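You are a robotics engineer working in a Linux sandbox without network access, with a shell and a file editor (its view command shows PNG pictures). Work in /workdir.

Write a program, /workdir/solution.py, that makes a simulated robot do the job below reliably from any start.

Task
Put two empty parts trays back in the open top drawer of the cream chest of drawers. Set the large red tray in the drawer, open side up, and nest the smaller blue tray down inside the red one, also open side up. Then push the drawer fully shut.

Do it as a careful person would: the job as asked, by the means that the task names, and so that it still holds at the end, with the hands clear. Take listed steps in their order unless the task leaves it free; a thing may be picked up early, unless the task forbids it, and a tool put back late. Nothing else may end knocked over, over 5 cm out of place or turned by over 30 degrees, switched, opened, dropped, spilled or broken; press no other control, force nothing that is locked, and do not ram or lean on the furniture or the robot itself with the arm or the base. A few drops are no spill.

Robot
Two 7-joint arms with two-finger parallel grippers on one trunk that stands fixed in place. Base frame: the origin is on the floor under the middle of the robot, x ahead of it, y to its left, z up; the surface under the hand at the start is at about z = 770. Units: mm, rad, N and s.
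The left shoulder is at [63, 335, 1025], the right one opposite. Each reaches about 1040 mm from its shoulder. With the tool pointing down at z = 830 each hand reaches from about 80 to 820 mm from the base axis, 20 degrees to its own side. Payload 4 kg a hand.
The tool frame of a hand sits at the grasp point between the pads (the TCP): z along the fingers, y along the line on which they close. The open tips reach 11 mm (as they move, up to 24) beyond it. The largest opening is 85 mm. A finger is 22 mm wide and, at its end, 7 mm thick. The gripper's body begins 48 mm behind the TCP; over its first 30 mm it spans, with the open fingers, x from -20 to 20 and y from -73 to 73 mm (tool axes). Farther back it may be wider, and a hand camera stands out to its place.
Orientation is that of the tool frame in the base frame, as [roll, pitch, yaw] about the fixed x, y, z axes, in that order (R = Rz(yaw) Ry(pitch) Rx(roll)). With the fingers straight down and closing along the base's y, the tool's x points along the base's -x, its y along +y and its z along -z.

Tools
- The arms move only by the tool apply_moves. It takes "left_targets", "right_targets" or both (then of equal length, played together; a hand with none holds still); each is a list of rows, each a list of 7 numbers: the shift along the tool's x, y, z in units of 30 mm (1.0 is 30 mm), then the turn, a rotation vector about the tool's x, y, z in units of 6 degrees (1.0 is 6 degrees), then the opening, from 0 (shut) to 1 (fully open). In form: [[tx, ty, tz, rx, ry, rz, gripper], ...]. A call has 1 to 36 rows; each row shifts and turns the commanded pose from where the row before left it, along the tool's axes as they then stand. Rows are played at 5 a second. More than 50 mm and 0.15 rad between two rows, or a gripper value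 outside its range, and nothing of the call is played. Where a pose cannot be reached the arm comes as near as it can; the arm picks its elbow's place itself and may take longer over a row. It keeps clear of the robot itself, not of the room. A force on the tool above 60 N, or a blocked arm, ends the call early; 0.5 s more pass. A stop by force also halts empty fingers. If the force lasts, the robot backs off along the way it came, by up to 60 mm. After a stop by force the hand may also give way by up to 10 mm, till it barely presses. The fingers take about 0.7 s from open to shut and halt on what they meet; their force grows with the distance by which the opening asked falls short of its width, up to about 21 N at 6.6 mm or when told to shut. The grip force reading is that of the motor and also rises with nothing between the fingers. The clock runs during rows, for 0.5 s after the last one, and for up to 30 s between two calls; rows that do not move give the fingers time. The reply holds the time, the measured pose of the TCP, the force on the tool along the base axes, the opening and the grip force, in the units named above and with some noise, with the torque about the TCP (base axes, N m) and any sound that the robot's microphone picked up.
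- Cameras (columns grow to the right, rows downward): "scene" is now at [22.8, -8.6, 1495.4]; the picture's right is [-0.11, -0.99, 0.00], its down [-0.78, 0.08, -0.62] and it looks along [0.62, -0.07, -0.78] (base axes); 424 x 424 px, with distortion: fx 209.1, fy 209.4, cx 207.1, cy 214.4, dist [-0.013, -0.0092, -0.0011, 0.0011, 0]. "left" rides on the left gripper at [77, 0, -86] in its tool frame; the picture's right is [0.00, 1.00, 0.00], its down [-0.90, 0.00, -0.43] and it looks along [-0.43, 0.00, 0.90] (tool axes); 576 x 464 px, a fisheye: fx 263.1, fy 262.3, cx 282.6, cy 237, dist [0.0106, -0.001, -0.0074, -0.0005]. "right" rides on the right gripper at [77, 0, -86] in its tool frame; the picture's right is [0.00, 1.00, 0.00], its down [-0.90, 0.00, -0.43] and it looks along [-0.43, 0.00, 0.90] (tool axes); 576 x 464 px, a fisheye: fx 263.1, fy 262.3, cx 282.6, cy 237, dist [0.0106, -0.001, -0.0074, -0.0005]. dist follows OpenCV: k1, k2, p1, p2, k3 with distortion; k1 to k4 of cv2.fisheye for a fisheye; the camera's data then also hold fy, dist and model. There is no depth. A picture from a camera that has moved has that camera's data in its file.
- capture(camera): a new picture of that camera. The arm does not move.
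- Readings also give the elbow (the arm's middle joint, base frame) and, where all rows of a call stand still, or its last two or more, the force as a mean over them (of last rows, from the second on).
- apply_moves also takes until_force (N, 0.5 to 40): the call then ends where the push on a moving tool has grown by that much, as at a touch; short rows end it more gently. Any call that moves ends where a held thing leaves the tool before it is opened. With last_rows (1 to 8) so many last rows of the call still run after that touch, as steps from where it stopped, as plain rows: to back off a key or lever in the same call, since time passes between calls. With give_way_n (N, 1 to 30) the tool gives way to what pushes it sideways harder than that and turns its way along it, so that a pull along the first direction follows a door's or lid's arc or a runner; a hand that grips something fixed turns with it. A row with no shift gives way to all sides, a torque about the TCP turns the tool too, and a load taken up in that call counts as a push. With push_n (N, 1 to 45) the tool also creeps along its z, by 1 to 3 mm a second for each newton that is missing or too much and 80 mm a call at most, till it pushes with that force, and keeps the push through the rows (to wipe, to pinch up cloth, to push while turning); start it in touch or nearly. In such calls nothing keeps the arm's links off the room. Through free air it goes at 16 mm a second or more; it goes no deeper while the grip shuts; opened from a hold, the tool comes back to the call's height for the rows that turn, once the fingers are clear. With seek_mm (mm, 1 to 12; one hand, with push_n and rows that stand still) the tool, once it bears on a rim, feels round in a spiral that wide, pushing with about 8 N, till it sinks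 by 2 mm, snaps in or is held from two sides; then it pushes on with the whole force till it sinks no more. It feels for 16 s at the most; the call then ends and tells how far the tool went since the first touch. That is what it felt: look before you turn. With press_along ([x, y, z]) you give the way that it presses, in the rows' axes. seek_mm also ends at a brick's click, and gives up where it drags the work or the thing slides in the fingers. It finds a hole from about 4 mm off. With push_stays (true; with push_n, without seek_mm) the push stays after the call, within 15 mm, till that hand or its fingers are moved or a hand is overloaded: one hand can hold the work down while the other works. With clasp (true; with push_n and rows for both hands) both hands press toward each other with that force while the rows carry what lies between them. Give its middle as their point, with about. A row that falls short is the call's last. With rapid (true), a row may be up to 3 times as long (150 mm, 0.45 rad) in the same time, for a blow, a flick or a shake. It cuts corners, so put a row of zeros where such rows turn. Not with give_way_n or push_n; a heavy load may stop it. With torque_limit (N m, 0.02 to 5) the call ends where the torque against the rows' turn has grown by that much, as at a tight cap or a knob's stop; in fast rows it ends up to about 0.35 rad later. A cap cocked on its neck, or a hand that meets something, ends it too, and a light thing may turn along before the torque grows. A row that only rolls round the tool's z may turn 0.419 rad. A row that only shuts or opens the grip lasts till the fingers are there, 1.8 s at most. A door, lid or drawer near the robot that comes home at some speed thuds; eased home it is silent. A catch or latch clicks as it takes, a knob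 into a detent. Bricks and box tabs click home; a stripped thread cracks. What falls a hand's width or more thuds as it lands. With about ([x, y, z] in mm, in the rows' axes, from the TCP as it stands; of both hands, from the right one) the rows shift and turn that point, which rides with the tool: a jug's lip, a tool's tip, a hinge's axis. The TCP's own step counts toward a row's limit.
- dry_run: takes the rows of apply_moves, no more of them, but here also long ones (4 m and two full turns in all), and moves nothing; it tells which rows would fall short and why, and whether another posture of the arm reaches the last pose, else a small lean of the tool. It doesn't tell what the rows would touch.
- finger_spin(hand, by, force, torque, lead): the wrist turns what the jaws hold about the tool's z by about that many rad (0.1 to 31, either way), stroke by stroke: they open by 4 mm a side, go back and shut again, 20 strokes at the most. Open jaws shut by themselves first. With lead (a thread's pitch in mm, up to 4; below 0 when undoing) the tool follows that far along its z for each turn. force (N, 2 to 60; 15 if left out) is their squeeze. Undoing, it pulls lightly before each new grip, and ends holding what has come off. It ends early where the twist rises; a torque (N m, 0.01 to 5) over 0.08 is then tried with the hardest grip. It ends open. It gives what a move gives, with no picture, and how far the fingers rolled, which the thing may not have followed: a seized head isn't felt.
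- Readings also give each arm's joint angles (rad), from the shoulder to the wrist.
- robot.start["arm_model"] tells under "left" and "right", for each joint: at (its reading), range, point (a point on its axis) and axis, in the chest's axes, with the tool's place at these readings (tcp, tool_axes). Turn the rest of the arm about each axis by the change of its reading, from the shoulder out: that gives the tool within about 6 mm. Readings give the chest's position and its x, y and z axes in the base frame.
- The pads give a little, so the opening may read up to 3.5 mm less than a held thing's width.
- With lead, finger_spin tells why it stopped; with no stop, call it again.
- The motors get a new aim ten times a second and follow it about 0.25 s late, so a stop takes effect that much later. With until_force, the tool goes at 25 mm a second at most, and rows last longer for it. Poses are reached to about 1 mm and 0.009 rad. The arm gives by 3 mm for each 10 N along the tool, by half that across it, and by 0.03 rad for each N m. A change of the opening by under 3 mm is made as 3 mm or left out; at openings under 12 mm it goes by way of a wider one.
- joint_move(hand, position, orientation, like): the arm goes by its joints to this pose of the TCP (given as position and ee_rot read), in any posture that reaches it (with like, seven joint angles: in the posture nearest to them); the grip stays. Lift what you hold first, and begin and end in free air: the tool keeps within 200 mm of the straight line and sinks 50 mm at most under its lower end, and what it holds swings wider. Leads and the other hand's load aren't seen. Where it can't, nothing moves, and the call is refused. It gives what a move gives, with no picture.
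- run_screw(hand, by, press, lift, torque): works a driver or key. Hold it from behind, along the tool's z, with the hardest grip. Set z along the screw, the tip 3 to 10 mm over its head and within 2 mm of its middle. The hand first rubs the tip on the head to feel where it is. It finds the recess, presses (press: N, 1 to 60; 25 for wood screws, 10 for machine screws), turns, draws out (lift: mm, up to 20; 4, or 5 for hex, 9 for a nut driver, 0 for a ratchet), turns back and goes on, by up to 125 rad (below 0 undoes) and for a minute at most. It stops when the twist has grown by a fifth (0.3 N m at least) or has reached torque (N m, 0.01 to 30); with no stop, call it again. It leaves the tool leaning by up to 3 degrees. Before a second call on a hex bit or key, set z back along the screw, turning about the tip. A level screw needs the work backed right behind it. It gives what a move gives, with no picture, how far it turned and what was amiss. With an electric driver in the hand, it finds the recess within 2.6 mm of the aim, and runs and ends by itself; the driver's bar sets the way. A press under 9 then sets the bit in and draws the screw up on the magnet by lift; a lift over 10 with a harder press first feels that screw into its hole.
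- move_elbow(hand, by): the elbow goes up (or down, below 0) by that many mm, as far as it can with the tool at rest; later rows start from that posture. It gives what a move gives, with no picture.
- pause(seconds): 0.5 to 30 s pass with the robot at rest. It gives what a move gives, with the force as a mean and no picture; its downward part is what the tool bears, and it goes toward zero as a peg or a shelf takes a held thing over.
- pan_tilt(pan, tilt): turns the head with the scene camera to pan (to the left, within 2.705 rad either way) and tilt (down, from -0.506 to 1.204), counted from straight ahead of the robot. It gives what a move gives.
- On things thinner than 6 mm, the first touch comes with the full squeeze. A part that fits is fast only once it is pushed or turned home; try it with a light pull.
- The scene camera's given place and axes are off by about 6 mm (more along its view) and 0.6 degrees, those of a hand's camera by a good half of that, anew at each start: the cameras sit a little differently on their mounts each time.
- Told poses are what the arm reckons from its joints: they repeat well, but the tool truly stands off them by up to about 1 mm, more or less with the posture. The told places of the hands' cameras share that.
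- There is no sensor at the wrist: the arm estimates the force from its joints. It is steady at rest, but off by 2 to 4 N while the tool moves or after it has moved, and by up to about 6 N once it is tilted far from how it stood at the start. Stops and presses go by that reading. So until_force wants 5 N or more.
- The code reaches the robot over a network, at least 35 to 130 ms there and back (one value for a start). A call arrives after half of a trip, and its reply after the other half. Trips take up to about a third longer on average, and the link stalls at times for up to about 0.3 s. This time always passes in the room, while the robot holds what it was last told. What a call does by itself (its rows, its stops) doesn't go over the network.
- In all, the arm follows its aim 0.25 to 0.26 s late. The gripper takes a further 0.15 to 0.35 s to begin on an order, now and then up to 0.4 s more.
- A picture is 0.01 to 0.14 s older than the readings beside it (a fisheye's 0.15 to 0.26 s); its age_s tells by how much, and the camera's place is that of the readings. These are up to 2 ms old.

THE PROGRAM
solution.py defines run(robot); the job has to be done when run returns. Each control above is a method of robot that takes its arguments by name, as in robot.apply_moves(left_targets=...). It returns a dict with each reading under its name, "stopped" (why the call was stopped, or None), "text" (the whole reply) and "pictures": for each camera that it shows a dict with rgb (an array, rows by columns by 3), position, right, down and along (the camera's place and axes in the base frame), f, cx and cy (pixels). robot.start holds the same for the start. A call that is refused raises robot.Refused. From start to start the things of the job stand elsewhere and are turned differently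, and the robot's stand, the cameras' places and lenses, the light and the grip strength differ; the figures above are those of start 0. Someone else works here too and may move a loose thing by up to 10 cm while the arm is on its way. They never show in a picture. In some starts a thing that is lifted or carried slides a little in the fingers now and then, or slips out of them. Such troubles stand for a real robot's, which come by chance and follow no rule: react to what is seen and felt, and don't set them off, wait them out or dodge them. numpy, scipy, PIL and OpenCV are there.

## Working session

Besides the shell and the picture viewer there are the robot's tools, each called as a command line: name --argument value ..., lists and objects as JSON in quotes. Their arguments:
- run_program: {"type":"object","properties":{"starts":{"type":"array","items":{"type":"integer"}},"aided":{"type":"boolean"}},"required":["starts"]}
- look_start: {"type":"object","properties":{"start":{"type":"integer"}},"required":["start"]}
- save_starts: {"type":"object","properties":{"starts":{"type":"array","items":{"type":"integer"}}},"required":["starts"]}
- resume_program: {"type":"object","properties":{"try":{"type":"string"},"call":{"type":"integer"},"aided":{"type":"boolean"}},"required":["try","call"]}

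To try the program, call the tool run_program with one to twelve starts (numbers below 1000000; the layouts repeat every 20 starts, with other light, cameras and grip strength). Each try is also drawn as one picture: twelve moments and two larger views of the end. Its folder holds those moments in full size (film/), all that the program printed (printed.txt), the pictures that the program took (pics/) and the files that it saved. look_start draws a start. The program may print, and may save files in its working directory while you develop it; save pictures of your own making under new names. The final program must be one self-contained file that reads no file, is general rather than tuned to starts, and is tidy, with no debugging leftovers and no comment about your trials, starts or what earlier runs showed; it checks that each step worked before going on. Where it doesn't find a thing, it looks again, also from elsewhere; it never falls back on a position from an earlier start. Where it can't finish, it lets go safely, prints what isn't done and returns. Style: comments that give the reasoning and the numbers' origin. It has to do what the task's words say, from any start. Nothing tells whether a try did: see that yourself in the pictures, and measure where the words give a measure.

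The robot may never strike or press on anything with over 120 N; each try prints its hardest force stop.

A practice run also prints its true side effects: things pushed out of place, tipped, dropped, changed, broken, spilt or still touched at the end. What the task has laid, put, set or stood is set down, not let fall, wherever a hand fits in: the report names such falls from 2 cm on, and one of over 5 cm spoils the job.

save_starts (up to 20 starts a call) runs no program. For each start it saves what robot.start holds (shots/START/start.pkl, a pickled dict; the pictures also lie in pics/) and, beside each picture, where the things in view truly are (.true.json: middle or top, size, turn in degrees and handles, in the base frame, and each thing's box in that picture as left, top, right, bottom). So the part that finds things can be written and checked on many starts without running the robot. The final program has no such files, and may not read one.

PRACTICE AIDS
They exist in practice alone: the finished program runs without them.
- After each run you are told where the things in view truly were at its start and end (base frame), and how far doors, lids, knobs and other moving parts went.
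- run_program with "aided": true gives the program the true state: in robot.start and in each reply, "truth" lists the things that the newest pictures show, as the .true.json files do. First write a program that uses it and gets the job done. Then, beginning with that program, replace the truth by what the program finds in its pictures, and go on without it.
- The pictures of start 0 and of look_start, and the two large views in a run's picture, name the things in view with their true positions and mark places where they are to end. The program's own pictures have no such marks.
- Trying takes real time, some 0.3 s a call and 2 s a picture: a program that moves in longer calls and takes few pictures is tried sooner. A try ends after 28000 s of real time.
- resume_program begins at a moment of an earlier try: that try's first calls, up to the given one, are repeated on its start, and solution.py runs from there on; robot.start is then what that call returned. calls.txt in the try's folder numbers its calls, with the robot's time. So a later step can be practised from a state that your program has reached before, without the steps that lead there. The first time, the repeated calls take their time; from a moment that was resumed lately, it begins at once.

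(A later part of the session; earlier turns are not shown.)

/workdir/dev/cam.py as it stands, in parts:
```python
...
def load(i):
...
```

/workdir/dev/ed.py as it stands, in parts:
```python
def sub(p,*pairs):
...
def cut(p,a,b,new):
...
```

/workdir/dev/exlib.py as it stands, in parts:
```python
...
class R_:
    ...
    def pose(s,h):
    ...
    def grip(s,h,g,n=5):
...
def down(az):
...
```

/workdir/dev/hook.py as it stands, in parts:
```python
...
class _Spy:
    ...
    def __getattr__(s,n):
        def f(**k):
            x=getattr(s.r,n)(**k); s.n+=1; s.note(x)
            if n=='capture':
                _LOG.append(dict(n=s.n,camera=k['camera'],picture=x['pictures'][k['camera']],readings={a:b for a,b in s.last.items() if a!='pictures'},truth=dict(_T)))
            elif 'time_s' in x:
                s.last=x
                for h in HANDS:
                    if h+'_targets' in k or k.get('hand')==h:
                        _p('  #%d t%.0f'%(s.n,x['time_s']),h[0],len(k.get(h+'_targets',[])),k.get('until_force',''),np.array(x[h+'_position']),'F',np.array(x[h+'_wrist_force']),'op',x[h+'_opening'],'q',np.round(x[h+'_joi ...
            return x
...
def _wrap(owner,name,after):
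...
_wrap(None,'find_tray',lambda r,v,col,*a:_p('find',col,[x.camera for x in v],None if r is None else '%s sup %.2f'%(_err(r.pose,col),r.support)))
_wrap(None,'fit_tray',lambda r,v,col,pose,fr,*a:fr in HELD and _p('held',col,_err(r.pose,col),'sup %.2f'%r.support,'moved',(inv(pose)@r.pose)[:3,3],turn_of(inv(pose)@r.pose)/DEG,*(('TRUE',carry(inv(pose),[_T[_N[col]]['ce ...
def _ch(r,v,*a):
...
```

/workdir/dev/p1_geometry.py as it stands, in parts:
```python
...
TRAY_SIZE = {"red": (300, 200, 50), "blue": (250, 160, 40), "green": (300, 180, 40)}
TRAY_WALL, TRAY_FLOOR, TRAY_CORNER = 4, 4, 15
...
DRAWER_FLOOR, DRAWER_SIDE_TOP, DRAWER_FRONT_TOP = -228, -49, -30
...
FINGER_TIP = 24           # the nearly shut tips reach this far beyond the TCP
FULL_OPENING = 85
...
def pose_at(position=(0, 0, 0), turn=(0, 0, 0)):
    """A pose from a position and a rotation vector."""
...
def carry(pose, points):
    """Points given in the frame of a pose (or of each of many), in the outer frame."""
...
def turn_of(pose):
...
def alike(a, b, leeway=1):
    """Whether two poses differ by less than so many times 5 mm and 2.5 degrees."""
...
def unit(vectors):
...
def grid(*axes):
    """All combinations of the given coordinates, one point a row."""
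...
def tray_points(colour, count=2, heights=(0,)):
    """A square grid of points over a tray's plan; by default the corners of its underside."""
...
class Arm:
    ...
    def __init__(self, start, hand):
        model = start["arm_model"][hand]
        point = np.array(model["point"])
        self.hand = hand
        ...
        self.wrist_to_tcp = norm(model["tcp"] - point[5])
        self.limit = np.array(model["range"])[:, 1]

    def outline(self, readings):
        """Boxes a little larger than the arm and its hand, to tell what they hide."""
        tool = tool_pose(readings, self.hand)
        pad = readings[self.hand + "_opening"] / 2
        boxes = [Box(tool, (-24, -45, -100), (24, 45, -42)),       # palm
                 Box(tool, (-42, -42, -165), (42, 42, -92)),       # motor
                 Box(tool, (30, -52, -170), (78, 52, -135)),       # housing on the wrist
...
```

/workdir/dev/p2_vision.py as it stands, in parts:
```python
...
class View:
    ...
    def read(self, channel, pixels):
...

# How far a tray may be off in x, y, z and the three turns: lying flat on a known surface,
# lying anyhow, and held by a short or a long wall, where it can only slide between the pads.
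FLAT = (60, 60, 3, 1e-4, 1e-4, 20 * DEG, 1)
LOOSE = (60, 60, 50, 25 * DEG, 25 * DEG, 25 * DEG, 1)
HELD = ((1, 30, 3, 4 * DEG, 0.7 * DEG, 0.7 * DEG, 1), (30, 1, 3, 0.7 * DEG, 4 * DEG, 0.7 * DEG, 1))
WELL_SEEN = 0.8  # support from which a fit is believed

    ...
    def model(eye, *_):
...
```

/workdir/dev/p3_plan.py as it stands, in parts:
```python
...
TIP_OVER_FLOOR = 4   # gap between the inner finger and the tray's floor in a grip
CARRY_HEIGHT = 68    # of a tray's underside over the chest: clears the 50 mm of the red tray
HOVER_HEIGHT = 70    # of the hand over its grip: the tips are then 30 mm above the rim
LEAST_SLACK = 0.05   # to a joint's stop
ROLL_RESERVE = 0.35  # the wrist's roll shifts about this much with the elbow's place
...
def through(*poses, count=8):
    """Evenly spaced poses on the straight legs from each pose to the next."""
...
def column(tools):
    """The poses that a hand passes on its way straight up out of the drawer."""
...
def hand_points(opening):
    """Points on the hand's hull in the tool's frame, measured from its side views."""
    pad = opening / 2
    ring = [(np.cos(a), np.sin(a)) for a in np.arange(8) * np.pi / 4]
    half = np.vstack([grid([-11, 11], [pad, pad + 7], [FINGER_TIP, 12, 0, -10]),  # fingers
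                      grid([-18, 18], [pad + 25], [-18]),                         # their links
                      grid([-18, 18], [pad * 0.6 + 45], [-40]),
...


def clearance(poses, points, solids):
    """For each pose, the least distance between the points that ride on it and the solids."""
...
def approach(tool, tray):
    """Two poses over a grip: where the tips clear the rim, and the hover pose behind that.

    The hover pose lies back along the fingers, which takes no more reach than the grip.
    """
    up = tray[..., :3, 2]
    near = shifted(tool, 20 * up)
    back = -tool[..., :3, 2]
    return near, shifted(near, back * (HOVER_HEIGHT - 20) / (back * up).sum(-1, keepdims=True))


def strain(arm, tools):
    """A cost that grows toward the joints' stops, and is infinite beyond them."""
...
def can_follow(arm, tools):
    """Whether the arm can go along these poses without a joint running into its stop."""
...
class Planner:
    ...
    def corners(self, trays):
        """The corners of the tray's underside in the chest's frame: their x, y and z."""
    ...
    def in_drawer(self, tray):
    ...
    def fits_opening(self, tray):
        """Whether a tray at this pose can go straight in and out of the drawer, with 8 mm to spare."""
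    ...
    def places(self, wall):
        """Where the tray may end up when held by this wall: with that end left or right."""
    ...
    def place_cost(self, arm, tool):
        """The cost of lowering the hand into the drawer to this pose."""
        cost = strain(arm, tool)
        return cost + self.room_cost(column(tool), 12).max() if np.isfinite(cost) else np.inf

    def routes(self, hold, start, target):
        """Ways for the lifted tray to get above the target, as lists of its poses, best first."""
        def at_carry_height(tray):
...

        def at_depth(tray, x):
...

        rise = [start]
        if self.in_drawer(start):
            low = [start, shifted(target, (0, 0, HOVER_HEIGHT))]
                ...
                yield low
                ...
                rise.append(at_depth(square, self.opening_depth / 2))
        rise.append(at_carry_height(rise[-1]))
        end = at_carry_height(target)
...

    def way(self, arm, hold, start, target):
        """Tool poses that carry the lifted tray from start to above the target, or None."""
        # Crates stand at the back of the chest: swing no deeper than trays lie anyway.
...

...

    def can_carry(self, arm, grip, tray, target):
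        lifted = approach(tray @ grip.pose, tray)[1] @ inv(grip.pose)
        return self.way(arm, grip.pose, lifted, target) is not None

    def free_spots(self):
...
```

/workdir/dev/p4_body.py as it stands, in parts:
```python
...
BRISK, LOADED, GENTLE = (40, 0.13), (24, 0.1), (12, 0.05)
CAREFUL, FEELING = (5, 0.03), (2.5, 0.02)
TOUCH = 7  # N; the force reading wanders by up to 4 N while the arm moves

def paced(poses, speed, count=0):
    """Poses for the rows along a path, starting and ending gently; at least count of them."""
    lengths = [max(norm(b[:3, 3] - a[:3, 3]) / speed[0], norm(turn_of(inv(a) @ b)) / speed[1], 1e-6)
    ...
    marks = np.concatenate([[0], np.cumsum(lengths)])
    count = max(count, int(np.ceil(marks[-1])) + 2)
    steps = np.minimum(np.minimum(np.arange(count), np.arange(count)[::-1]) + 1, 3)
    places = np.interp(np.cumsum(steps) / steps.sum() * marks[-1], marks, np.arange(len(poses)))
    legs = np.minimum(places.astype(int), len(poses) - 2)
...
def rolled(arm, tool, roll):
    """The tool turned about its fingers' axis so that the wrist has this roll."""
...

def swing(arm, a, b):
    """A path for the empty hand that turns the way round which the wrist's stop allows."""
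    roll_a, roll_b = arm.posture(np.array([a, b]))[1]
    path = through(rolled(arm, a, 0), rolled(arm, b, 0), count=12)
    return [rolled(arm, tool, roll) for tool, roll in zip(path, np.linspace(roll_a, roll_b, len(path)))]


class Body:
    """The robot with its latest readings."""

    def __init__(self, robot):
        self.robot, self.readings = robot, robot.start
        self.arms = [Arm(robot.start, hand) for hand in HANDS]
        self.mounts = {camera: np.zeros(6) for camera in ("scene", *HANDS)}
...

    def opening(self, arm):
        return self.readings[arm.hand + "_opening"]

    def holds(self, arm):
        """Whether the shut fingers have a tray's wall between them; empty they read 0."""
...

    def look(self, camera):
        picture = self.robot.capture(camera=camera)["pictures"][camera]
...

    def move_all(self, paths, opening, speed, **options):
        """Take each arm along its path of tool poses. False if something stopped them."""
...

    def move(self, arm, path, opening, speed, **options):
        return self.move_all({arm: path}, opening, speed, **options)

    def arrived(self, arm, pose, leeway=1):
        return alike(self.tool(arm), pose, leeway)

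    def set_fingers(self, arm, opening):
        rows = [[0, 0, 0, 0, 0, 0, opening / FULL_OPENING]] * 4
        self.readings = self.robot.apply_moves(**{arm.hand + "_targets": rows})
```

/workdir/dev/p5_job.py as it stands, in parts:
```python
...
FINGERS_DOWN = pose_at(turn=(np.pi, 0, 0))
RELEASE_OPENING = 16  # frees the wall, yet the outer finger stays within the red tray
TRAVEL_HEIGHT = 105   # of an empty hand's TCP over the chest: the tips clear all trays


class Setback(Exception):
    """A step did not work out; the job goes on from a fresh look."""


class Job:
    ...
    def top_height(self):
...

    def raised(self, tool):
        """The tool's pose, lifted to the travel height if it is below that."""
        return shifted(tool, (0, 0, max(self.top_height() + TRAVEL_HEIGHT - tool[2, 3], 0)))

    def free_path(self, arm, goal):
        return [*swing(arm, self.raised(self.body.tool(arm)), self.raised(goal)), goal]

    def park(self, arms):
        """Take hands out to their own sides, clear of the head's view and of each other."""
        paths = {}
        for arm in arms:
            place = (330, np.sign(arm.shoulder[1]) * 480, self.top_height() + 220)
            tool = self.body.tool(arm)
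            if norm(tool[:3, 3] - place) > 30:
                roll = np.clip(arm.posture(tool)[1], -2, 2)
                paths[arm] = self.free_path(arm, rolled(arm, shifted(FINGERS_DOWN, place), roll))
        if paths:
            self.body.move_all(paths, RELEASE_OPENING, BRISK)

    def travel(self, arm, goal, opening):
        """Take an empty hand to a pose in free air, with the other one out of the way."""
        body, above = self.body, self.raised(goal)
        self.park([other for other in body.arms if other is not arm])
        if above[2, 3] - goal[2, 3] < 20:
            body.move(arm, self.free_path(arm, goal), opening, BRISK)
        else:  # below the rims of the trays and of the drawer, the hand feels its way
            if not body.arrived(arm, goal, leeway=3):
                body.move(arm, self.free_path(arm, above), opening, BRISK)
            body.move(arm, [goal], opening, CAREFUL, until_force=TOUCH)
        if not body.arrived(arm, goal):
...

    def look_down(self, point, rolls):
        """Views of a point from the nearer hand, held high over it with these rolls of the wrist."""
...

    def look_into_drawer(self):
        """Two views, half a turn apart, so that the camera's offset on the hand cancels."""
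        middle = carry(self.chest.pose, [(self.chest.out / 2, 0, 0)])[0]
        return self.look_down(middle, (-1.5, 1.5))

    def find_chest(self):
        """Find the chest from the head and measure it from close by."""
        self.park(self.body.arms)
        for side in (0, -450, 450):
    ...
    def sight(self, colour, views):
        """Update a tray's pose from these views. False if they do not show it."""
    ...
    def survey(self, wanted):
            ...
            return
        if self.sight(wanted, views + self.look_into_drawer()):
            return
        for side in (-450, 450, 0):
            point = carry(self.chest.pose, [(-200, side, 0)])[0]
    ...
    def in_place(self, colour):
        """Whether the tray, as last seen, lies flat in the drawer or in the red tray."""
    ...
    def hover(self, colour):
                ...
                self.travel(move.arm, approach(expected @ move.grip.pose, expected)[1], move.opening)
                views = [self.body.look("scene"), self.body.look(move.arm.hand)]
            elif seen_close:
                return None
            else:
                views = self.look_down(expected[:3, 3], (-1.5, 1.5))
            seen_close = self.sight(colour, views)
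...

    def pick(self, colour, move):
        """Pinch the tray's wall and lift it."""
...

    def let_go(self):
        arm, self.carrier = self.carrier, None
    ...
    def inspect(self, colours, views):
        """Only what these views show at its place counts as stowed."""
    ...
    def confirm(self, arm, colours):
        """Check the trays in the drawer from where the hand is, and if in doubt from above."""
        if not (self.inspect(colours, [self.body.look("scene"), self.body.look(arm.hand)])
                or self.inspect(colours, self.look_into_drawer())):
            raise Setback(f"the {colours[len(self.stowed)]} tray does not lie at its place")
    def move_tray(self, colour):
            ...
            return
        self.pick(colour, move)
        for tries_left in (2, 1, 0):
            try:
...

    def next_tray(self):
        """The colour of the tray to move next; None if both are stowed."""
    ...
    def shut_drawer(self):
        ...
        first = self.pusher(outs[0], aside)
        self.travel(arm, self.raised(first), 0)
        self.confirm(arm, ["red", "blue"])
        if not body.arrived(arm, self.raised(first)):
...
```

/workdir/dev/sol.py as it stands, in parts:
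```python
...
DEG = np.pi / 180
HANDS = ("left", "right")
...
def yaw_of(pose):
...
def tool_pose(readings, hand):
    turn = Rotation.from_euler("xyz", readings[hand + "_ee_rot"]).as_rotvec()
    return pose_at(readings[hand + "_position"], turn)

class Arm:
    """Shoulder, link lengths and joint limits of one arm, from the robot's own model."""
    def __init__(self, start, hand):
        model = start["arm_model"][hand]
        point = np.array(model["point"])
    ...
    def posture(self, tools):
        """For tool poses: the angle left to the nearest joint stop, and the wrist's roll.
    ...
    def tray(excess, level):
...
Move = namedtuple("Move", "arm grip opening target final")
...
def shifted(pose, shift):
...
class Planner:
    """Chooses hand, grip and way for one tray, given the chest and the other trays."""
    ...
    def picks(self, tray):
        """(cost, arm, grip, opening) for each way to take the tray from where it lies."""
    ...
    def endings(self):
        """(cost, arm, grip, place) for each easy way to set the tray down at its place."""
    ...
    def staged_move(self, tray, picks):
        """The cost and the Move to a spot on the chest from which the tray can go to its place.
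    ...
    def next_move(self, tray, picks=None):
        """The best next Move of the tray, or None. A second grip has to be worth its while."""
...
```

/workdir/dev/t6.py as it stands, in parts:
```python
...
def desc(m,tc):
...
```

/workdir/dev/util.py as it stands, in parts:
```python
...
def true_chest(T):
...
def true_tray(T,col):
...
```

```bash
cd /workdir/dev && python3 - <<'E'
from util import *
from t6 import desc
s,T=load(16); tc=true_chest(T); arms=[Arm(s,h) for h in HANDS]; trays={c:true_tray(T,c) for c in ('red','blue')}
np.set_printoptions(precision=2)
for h in HANDS:
    m=s['arm_model'][h]; print(h,np.array(m['range'])[:,1],np.array(m['at']),np.array(m['axis'])[[0,2,6]].tolist(), np.array(m['tool_axes'])[2], arms[HANDS.index(h)].posture(tool_pose(s,h)))
print(arms[0].upper,arms[0].fore,arms[0].wrist_to_tcp)
trays['red']=Planner(arms,tc,trays,'red').next_move(trays['red']).target
P=Planner(arms,tc,trays,'blue')
for c,a,g,p in P.endings(): print('end',round(float(c),1),desc(Move(a,g,0,p,True),tc),'roll',a.posture(p@g.pose)[1].round(2))
for c,a,g,o in sorted(P.picks(trays['blue']),key=lambda x:x[0])[:8]: print('pick',round(float(c),1),desc(Move(a,g,0,p,True),tc),'roll',a.posture(trays['blue']@g.pose)[1].round(2))
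for i in range(20):
    s,T=load(i); print(i,[(np.round(s[h+'_position']).tolist(),np.round(s[h+'_joint angles'],1)[[1,6]].tolist()) for h in HANDS])
E
```

```text
left [3.05 2.2  3.05 2.53 3.05 2.04 3.05] [ 0.61  0.24 -0.11  0.97  0.03  1.92  2.44] [[0.0, 0.0, -1.0], [0.1986, -0.1374, 0.9704], [0.0004, -0.0003, -1.0]] [ 0. -0. -1.] (np.float64(0.11817643292560076), np.float64(2.4473284289753963))
right [3.05 2.2  3.05 2.53 3.05 2.04 3.05] [ 1.87 -0.21  1.1   1.32  0.2   1.91  2.43] [[0.0, 0.0, 1.0], [-0.0606, 0.1993, -0.9781], [-0.0029, 0.003, 1.0]] [ 0. -0. -1.] (np.float64(0.15558567055516082), np.float64(-2.687020642909306))
420.78023955504375 314.4622552867037 309.50006462034867
end 1.1 l w0 lean-10 s0 F-29 roll -0.97
end 1.1 r w0 lean-10 s0 F-29 roll 0.16
end 0.5 l w0 lean-10 s-19 F-29 roll -0.98
end 0.5 r w0 lean-10 s-19 F-29 roll 0.17
end 0.0 l w0 lean0 s0 F-29 roll -1.07
end 1.9 r w0 lean0 s0 F-29 roll 0.25
end 0.4 l w0 lean0 s-19 F-29 roll -1.09
end 3.0 r w0 lean0 s-19 F-29 roll 0.27
end 2.0 l w0 lean0 s19 F-29 roll -1.04
end 3.3 r w0 lean0 s19 F-29 roll 0.24
end 0.1 l w0 lean10 s0 F-29 roll -1.22
end 0.5 l w0 lean10 s-19 F-29 roll -1.26
end 0.5 l w0 lean10 s19 F-29 roll -1.19
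end 1.1 l w0 lean-10 s0 F-29 roll 1.92
end 0.5 l w0 lean-10 s19 F-29 roll 1.95
end 0.0 l w0 lean0 s0 F-29 roll 2.08
end 2.0 l w0 lean0 s-19 F-29 roll 2.05
end 0.4 l w0 lean0 s19 F-29 roll 2.1
end 0.1 l w0 lean10 s0 F-29 roll 2.17
end 0.5 l w0 lean10 s-19 F-29 roll 2.16
end 0.7 l w0 lean10 s19 F-29 roll 2.19
end 1.1 l w2 lean-10 s0 F-29 roll -0.97
end 1.1 r w2 lean-10 s0 F-29 roll 0.16
end 0.5 l w2 lean-10 s19 F-29 roll -0.98
end 0.5 r w2 lean-10 s19 F-29 roll 0.17
end 0.0 l w2 lean0 s0 F-29 roll -1.07
end 1.9 r w2 lean0 s0 F-29 roll 0.25
end 0.4 l w2 lean0 s19 F-29 roll -1.09
end 3.0 r w2 lean0 s19 F-29 roll 0.27
end 2.0 l w2 lean0 s-19 F-29 roll -1.04
end 3.3 r w2 lean0 s-19 F-29 roll 0.24
end 0.1 l w2 lean10 s0 F-29 roll -1.22
end 0.5 l w2 lean10 s19 F-29 roll -1.26
end 0.5 l w2 lean10 s-19 F-29 roll -1.19
end 1.1 l w2 lean-10 s0 F-29 roll 1.92
end 0.5 l w2 lean-10 s-19 F-29 roll 1.95
end 0.0 l w2 lean0 s0 F-29 roll 2.08
end 2.0 l w2 lean0 s19 F-29 roll 2.05
end 0.4 l w2 lean0 s-19 F-29 roll 2.1
end 0.1 l w2 lean10 s0 F-29 roll 2.17
end 0.5 l w2 lean10 s19 F-29 roll 2.16
end 0.7 l w2 lean10 s-19 F-29 roll 2.19
pick 0.1 l w1 lean10 s0 F-29 roll -0.69
pick 0.1 l w2 lean10 s0 F-29 roll 0.8
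pick 0.1 l w2 lean-10 s0 F-29 roll -2.34
pick 0.3 l w1 lean-10 s0 F-29 roll 2.46
pick 0.4 l w2 lean0 s0 F-29 roll 0.72
pick 0.4 l w2 lean0 s0 F-29 roll -2.42
pick 0.4 l w1 lean-20 s0 F-29 roll 2.34
pick 0.4 l w1 lean20 s0 F-29 roll -0.8
0 [([354.0, 128.0, 1239.0], [0.2, 2.5]), ([326.0, -188.0, 1270.0], [0.0, 2.7])]
1 [([374.0, 44.0, 1244.0], [0.3, 2.4]), ([302.0, -224.0, 1244.0], [-0.2, 2.5])]
2 [([363.0, 100.0, 1232.0], [0.2, 2.5]), ([344.0, -151.0, 1232.0], [0.1, 2.6])]
3 [([372.0, 57.0, 1249.0], [0.3, 2.4]), ([298.0, -229.0, 1248.0], [-0.2, 2.5])]
4 [([370.0, 67.0, 1241.0], [0.3, 2.4]), ([288.0, -242.0, 1241.0], [-0.2, 2.5])]
5 [([365.0, 90.0, 1250.0], [0.2, 2.5]), ([296.0, -588.0, 1250.0], [0.1, -2.2])]
6 [([373.0, 53.0, 1250.0], [0.3, 2.4]), ([277.0, -254.0, 1250.0], [-0.2, 2.5])]
7 [([374.0, 42.0, 1240.0], [0.3, 2.4]), ([306.0, -219.0, 1239.0], [-0.1, 2.6])]
8 [([339.0, 163.0, 1241.0], [0.1, 2.6]), ([338.0, -165.0, 1241.0], [0.1, 2.6])]
9 [([364.0, 96.0, 1250.0], [0.2, 2.5]), ([320.0, -197.0, 1250.0], [-0.0, 2.7])]
10 [([368.0, 79.0, 1248.0], [0.3, 2.4]), ([312.0, -211.0, 1246.0], [-0.1, 2.6])]
11 [([374.0, 335.0, 1129.0], [-0.7, 2.3]), ([289.0, -357.0, 1232.0], [-0.3, -2.5])]
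12 [([373.0, 42.0, 1232.0], [0.3, 2.4]), ([290.0, -241.0, 1232.0], [-0.2, 2.5])]
13 [([368.0, 76.0, 1240.0], [0.3, 2.4]), ([286.0, -243.0, 1239.0], [-0.2, 2.5])]
14 [([368.0, 76.0, 1238.0], [0.3, 2.4]), ([298.0, -230.0, 1238.0], [-0.2, 2.5])]
15 [([375.0, 31.0, 1236.0], [0.4, 2.4]), ([294.0, -235.0, 1236.0], [-0.2, 2.5])]
16 [([367.0, 82.0, 1233.0], [0.2, 2.4]), ([313.0, -208.0, 1233.0], [-0.2, 2.4])]
17 [([376.0, -2.0, 1233.0], [0.4, 2.4]), ([330.0, -320.0, 1234.0], [-0.3, 2.7])]
18 [([328.0, 185.0, 1270.0], [0.0, 2.7]), ([352.0, -130.0, 1245.0], [0.1, 2.5])]
19 [([374.0, 336.0, 1130.0], [-0.3, -2.7]), ([329.0, -321.0, 1251.0], [-0.3, 2.6])]
```

```bash
cd /workdir/dev && python3 - <<'E'
from util import *
from t6 import desc
s,T=load(16); tc=true_chest(T); arms=[Arm(s,h) for h in HANDS]; trays={c:true_tray(T,c) for c in ('red','blue')}
np.set_printoptions(precision=2)
trays['red']=Planner(arms,tc,trays,'red').next_move(trays['red']).target
P=Planner(arms,tc,trays,'blue')
o=P.can_carry; n=[0]
def cc(arm,grip,tray,target):
    r=o(arm,grip,tray,target); n[0]+=1
    l=inv(tc.pose)@tray
    if n[0]%8==0: print(r,desc(Move(arm,grip,0,target,False),tc),'from',l[:2,3],yaw_of(l)/DEG,arm.posture(tray@grip.pose),arm.posture(shifted(target,(0,0,292))@grip.pose))
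    return r
P.can_carry=cc
print(P.staged_move(trays['blue'],P.picks(trays['blue'])))
E
```

```text
False l w2 lean10 s0 spot(127,-29,-90) from [-175. -240.] -135.0 (np.float64(0.6334579502475859), np.float64(0.2529783057987406)) (np.float64(-0.3), np.float64(-1.0570632366724013))
False l w2 lean0 s0 spot(127,-29,-90) from [-175. -400.] -135.0 (np.float64(0.5572672980059175), np.float64(0.467702849723733)) (np.float64(-0.3), np.float64(-1.0662477181595105))
False l w2 lean0 s0 spot(127,-29,-90) from [-175. -400.] -157.50000000000003 (np.float64(0.6317059863492724), np.float64(0.9162385602533634)) (np.float64(-0.3), np.float64(-1.0662477181595105))
False l w2 lean0 s0 spot(127,-29,-90) from [-175. -440.] -157.50000000000003 (np.float64(0.6472897413409227), np.float64(0.9904530711017872)) (np.float64(-0.3), np.float64(-1.0662477181595105))
False l w2 lean0 s0 spot(127,-29,-90) from [-175. -240.] 180.0 (np.float64(0.5696900324148351), np.float64(1.1089830065415713)) (np.float64(-0.3), np.float64(-1.0662477181595105))
False l w2 lean0 s0 spot(127,-29,-90) from [-175. -360.] 180.0 (np.float64(0.6505633775128614), np.float64(1.3174232481155488)) (np.float64(-0.3), np.float64(-1.0662477181595105))
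False l w2 lean10 s19 spot(127,-29,-90) from [-125. -280.] -90.00000000000001 (np.float64(0.5174795532972356), np.float64(-0.5926064503214342)) (np.float64(-0.3), np.float64(-1.0819553008292058))
(inf, None)
```

```bash
cd /workdir/dev && python3 - <<'E'
from ed import *
cut('p2_vision.py','# How far a tray may be off in x','WELL_SEEN','''# How far a tray may be off in x, y, z and the three turns: lying flat on a known surface,
# and lying anyhow.
FLAT = (60, 60, 3, 1e-4, 1e-4, 20 * DEG, 1)
LOOSE = (60, 60, 50, 25 * DEG, 25 * DEG, 25 * DEG, 1)
''')
sub('p3_plan.py','''    half = np.vstack([grid([-11, 11], [pad, pad + 7], [FINGER_TIP, 12, 0, -10]),  # fingers
''','''    swept = np.linspace(2, pad + 7, 6)  # the fingers, and the way they go when they shut
    half = np.vstack([grid([-11, 11], swept, [FINGER_TIP, 8, -10]),
''','''    """Two poses over a grip: where the tips clear the rim, and the hover pose behind that.

    The hover pose lies back along the fingers, which takes no more reach than the grip.
    """
    up = tray[..., :3, 2]
    near = shifted(tool, 20 * up)
    back = -tool[..., :3, 2]
    return near, shifted(near, back * (HOVER_HEIGHT - 20) / (back * up).sum(-1, keepdims=True))
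''','''    """Two poses over a grip: one straight above it, and the hover pose.

    The hover pose lies back along the fingers, which takes no more reach than the grip.
    """
    up, back = tray[..., :3, 2], -tool[..., :3, 2]
    near = shifted(tool, NEAR_HEIGHT * up)
    return near, shifted(near, back * (HOVER_HEIGHT - NEAR_HEIGHT) / (back * up).sum(-1, keepdims=True))
''','''LEAST_SLACK =''','''NEAR_HEIGHT = 16     # of the hand over its grip, from where it goes straight down
LEAST_SLACK =''','''        cost = strain(arm, tool)
        return''','''        cost = strain(arm, np.array([tool, shifted(tool, (0, 0, CARRY_HEIGHT - DRAWER_FLOOR))])).max()
        return''','''    def can_carry(self, arm, grip, tray, target):
        lifted = approach(tray @ grip.pose, tray)[1] @ inv(grip.pose)
        return self.way(arm, grip.pose, lifted, target) is not None
''','''    def can_carry(self, arm, grip, tray, target):
        return self.way(arm, grip.pose, tray, target) is not None
''','"""Tool poses that carry the lifted tray from start to above the target, or None."""','"""Tool poses that carry the tray from start to above the target, or None."""',
'"""Ways for the lifted tray to get above','"""Ways for the tray to get above')
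cut('p3_plan.py','        rise = [start]\n','        rise.append(at_carry','''        near, lifted = rise = [tool @ inv(hold) for tool in approach(start @ hold, start)]
        if self.corners(start)[2].min() > NEAR_HEIGHT:  # it is in the air already
            rise = [start]
        if self.in_drawer(start) and self.in_drawer(target):
            hull = tray_points(self.colour, 18, (0, TRAY_SIZE[self.colour][2]))
            for low in ([near, shifted(target, (0, 0, NEAR_HEIGHT))],
                        [near, lifted, shifted(target, (0, 0, HOVER_HEIGHT))]):
                if clearance(through(*low)[1:], hull, self.solids).min() > -3:
                    yield low
        if self.in_drawer(start) and not self.fits_opening(lifted):
            # Square it up about the grip and bring it out from under the top.
            askew = np.pi / 2 - yaw_of(inv(self.chest.pose) @ start) % np.pi
            pivot = pose_at((lifted @ hold)[:3, 3])
            square = pivot @ pose_at(turn=(0, 0, askew)) @ inv(pivot) @ lifted
            rise.append(at_depth(square, self.opening_depth / 2))
''')

cut('p4_body.py','def swing(','class Body','''def swing(arm, a, b):
    """A path for the empty hand, in an arc about the shoulder and clear of the wrist's stop."""
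    def turned(tool, angle):
        return pose_at(arm.shoulder, (0, 0, angle)) @ shifted(tool, -arm.shoulder)

    ends = np.array([a, b])
    rolls, bearings = arm.posture(ends)[1], arm.bearing(ends)
    path = through(*(turned(rolled(arm, end, 0), -bearing) for end, bearing in zip(ends, bearings)), count=12)
    return [rolled(arm, turned(tool, bearing), roll)
            for tool, bearing, roll in zip(path, np.linspace(*bearings, 13), np.linspace(*rolls, 13))]


''')
cut('p4_body.py','    def opening(','    def look(','''    def opening(self, arm):
        return self.readings[arm.hand + "_opening"]

''')
cut('p4_body.py','    def move_all(','    def arrived(','''    def move(self, arm, path, opening, speed, **options):
        """Take the arm along a path of tool poses. False if something stopped it."""
        poses = paced([self.tool(arm), *path], speed)
        steps = [inv(a) @ b for a, b in zip(poses, poses[1:])]
        rows = np.array([[*step[:3, 3] / 30, *turn_of(step) / (6 * DEG), opening / FULL_OPENING]
                         for step in steps]).tolist()
        for first in range(0, len(rows), 36):
            self.readings = self.robot.apply_moves(**{arm.hand + "_targets": rows[first:first + 36]}, **options)
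            if self.readings["stopped"]:
                return False
        return True

    def straighten(self, arm, tool):
        """Go to a pose by the joints, ending with the elbow up and the arm's rolls in mid-range."""
        like = [arm.sense * arm.bearing(tool), 0.3, 0, 1.1, 0, 1.7, 0]
        self.readings = self.robot.joint_move(
            hand=arm.hand, position=tool[:3, 3].tolist(), like=[float(angle) for angle in like],
            orientation=Rotation.from_matrix(tool[:3, :3]).as_euler("xyz").tolist())

''')
sub('p4_body.py','def paced(poses, speed, count=0):','def paced(poses, speed):','starting and ending gently; at least count of them.','starting and ending gently.',
'    count = max(count, int(np.ceil(marks[-1])) + 2)','    count = int(np.ceil(marks[-1])) + 2',
'np.interp(np.cumsum(steps) /','np.interp(np.cumsum([0, *steps]) /')
sub('p1_geometry.py','''        self.limit = np.array(model["range"])[:, 1]
''','''        self.limit = np.array(model["range"])[:, 1]
        self.sense = np.sign(model["axis"][0][2])  # the two arms' first joints are mirrored

    def bearing(self, tools):
        """The direction in which tools lie from the shoulder, seen from above."""
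        away = tools[..., :3, 3] - self.shoulder
        return np.arctan2(away[..., 1], away[..., 0])
''')

cut('p5_job.py','    def free_path(','    def travel(','''    def free_path(self, arm, goal):
        return [*swing(arm, self.raised(self.body.tool(arm)), self.raised(goal)), goal]

    def lookout(self, arm, direction, distance, roll=0):
        """A pose high over the chest with the fingers down, this way and far from the shoulder."""
        x, y = arm.shoulder[:2] + distance * unit(np.array(direction))
        return rolled(arm, shifted(FINGERS_DOWN, (x, y, self.top_height() + LOOKOUT_HEIGHT)), roll)

    def park(self, arms):
        """Take hands out to their own sides, clear of the head's view and of each other.

        Parking also undoes any twist that the arm's joints have gathered along the way.
        """
        for arm in arms:
            tool, goal = self.body.tool(arm), self.lookout(arm, (1.7, np.sign(arm.shoulder[1])), EASY_REACH[0])
            if alike(tool, goal, leeway=2):
                continue
            # A move by the joints may sink by 50 mm; the tips still have to clear the trays.
            self.body.move(arm, [self.raised(tool, 25)], RELEASE_OPENING, LOADED)
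            try:
                self.body.straighten(arm, goal)
            except self.body.robot.Refused:
                self.body.move(arm, self.free_path(arm, goal), RELEASE_OPENING, BRISK)

''')
cut('p5_job.py','    def look_down(','    def look_into_drawer(','''    def look_down(self, point, rolls=(-1.5, 1.5)):
        """Views of a point from a hand high over it, with these rolls of the wrist.

        In two views that are half a turn apart, the camera's offset on the hand cancels.
        """
        arm = min(self.body.arms, key=lambda arm: abs(norm((point - arm.shoulder)[:2]) - EASY_REACH[0]))
        away = (point - arm.shoulder)[:2]
        views = []
        for roll in sorted(rolls, key=lambda roll: abs(roll - arm.posture(self.body.tool(arm))[1])):
            self.travel(arm, self.lookout(arm, away, np.clip(norm(away), *EASY_REACH), roll), RELEASE_OPENING)
            views.append(self.body.look(arm.hand))
        return views

''')
cut('p5_job.py','    def look_into_drawer(','    def find_chest(','''    def look_into_drawer(self):
        return self.look_down(carry(self.chest.pose, [(self.chest.out / 2, 0, 0)])[0])

    def glance(self, arm):
        """Views from the head and from this hand, as they stand."""
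        return [self.body.look("scene"), self.body.look(arm.hand)]

''')
sub('p5_job.py','''    def raised(self, tool):''','''    def raised(self, tool, extra=0):''','TRAVEL_HEIGHT - tool[2, 3]','TRAVEL_HEIGHT + extra - tool[2, 3]',
'''TRAVEL_HEIGHT = 105   # of an empty hand's TCP over the chest: the tips clear all trays
''','''TRAVEL_HEIGHT = 105   # of an empty hand's TCP over the chest: the tips clear all trays
LOOKOUT_HEIGHT = 165  # from here a hand's camera has the whole drawer in view
FEELING_HEIGHT = 105  # of a tray over its place when the knuckles get to the drawer's rim
# Distances from the shoulder for a raised hand: any nearer the upper arm stands upright and
# its joints spin, any farther the wrist cannot point the fingers down.
EASY_REACH = (420, 520)
''','views = [self.body.look("scene"), self.body.look(move.arm.hand)]\n            elif','views = self.glance(move.arm)\n            elif','self.look_down(expected[:3, 3], (-1.5, 1.5))','self.look_down(expected[:3, 3])',
'''        if not (self.inspect(colours, [self.body.look("scene"), self.body.look(arm.hand)])
                or self.inspect(colours, self.look_into_drawer())):''','''        if not (self.inspect(colours, self.glance(arm)) or self.inspect(colours, self.look_into_drawer())):''',
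'''        if self.sight(wanted, views + self.look_into_drawer()):
            return
''','''        views += self.look_into_drawer()
        # Each tray may hide a part of the other, so knowing one helps to find the other.
        if wanted in [colour for colour in ("blue", "red", "blue") if self.sight(colour, views)]:
            return
''','''        self.travel(arm, self.raised(first), 0)
        self.confirm''','''        self.park(body.arms)
        self.travel(arm, self.raised(first), 0)
        self.confirm''')
cut('p5_job.py','    def pick(self','    def let_go(','''    def pinch(self, colour, move):
        """Close the fingers on the tray's wall."""
        body, arm, tray = self.body, move.arm, self.trays[colour]
        tool, up = tray @ move.grip.pose, tray[:3, 2]
        near, hover = approach(tool, tray)
        if not body.move(arm, [hover, near], move.opening, CAREFUL, until_force=TOUCH):
            body.move(arm, [hover], move.opening, LOADED)
            raise Setback("the fingers met something above the tray's floor")
        # The cameras give the height to a few mm; touching the floor gives a full, even grip.
        body.move(arm, [shifted(tool, -22 * up)], move.opening, FEELING, until_force=TOUCH)
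        body.move(arm, [shifted(body.tool(arm), (TIP_OVER_FLOOR + 1) * up)], move.opening, CAREFUL)
        body.set_fingers(arm, 0)
        self.sight(colour, self.glance(arm))
        # Empty fingers read 0, and on the walls of two nested trays twice a wall.
        if not (abs(body.opening(arm) - TRAY_WALL) < 2.5
                and body.arrived(arm, self.trays[colour] @ move.grip.pose, leeway=4)):
            body.set_fingers(arm, move.opening)
            body.move(arm, [near, hover], move.opening, GENTLE)
            raise Setback("the fingers did not close on the wall as planned")
        self.carrier = arm

    def bear(self, path, speed, **options):
        """Move with the tray in hand. False if a touch ended the move."""
        free = self.body.move(self.carrier, path, 0, speed, **options)
        if self.body.opening(self.carrier) < 1.5:
            self.carrier = None
            raise Setback("the tray slipped out of the fingers")
        return free

    def aim(self, colour, move):
        """The tool's pose for setting the tray down. The red tray may have been shifted meanwhile."""
        if colour == "red" or not move.final:
            return move.target @ move.grip.pose
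        self.trays[colour] = self.body.tool(move.arm) @ inv(move.grip.pose)
        red = self.trays["red"]
        if self.sight("red", self.glance(move.arm)) and not self.in_place("red"):
            self.trays["red"] = red  # too little of it shows beside the blue tray
        planner = self.planner(colour)
        for place in planner.places(move.grip.wall):
            tool = place @ move.grip.pose
            if (place[:3, 0] @ move.target[:3, 0] > 0 and can_follow(move.arm, tool[None])
                    and clearance(column(tool), hand_points(12), planner.solids).min() > 2):
                return tool
        raise Setback("the red tray has been shifted too far for this grip")

    def deliver(self, colour, move):
        """Carry the tray to the move's target and lower it till it bears."""
        body, arm, hold = self.body, move.arm, move.grip.pose
        way = self.planner(colour).way(arm, hold, body.tool(arm) @ inv(hold), move.target)
        if way is None or not self.bear(way, LOADED) or not body.arrived(arm, way[-1]):
            raise Setback("the arm cannot carry the tray there")
        entry = shifted(move.target @ hold, (0, 0, FEELING_HEIGHT))
        if entry[2, 3] < way[-1][2, 3] and not self.bear([entry], LOADED):
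            raise Setback("the tray met something on its way into the drawer")
        tool = self.aim(colour, move)
        above = shifted(tool, (0, 0, body.tool(arm)[2, 3] - tool[2, 3]))
        touched = not self.bear([above, shifted(tool, (0, 0, -25))], CAREFUL, until_force=TOUCH)
        # A tray that has sunk in the fingers bears early, but by less than its wall's height.
        *aside, early = body.tool(arm)[:3, 3] - tool[:3, 3]
        if not (touched and norm(aside) < 8 and early < TRAY_SIZE[colour][2] - 2):
            raise Setback("the tray did not come to rest where it should")
        self.trays[colour] = tool @ inv(hold)

    def put(self, colour, move):
        """Set the held tray down; if its way is barred, by another Move. Gives the one that worked."""
        for _ in range(2):
            try:
                self.deliver(colour, move)
                return move
            except Setback as setback:
                if not self.carrier:
                    raise
                print(f"Planning anew: {setback}.")
                tray = self.body.tool(move.arm) @ inv(move.grip.pose)
                move = self.planner(colour).next_move(tray, [(0, move.arm, move.grip, 0)])
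                if move is None:
                    raise
        self.deliver(colour, move)
        return move

''')
cut('p5_job.py','        self.pick(colour, move)\n','    def next_tray','''        self.pinch(colour, move)
        move = self.put(colour, move)
        self.let_go()
        if move.final:
            body.move(move.arm, [self.raised(body.tool(move.arm), -60)], RELEASE_OPENING, LOADED)
            self.confirm(move.arm, self.stowed + [colour])

''')
s=open('hook.py').read(); i=s.index("_wrap(None,'fit_tray'"); j=s.index('\n',i); open('hook.py','w').write(s[:i]+s[j+1:])
E
python3 build.py hook.py && python3 t6.py | grep -E "spot|NONE"; OMP_NUM_THREADS=1 python3 t10.py
```

```text
1 red r w2 lean10 s-23 F24 0.1s | blue l w2 lean30 s0 spot(-124,-240,-90) 0.4s | blue l w0 lean0 s0 F29 0.2s
6 red r w2 lean20 s0 F24 0.1s | blue l w0 lean0 s0 spot(-175,-359,-67) 0.6s | blue r w0 lean10 s0 F28 0.2s
8 red r w0 lean20 s0 F24 0.1s | blue l w2 lean30 s0 spot(-124,-160,-90) 0.6s | blue l w0 lean0 s0 F29 0.2s
11 red r w0 lean0 s0 F24 0.2s | blue l w2 lean20 s0 spot(-124,-360,-90) 0.4s | blue l w0 lean10 s0 F29 0.2s
13 red r w0 lean0 s0 F24 0.2s | blue l w2 lean30 s19 spot(-125,-280,-90) 0.4s | blue l w0 lean10 s0 F29 0.2s
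16 red r w0 lean-10 s-24 F-24 0.2s | blue l w1 lean10 s0 spot(-175,-200,-157) 0.7s | blue r w2 lean-10 s19 F-29 0.3s
41 1 red (-222,228,58) dist 715: red r w0 lean20 s0 spot(-124,-40,89) | red l w2 lean10 s0 F24 | blue l w2 lean30 s0 spot(-124,-240,-90) | blue l w0 lean0 s0 F29
88 8 red (-312,59,1) dist 832: red r w1 lean40 s0 spot(-224,160,22) | red r w0 lean0 s0 F-24 | blue l w2 lean30 s0 spot(-224,-200,-135) | blue l w2 lean10 s0 F-29
126 6 red (-178,52,69) dist 846: red r w2 lean30 s-23 spot(-125,-160,90) | red r w2 lean10 s0 F24 | blue l w0 lean0 s0 spot(-175,-359,-67) | blue r w0 lean10 s0 F28
83 200
```

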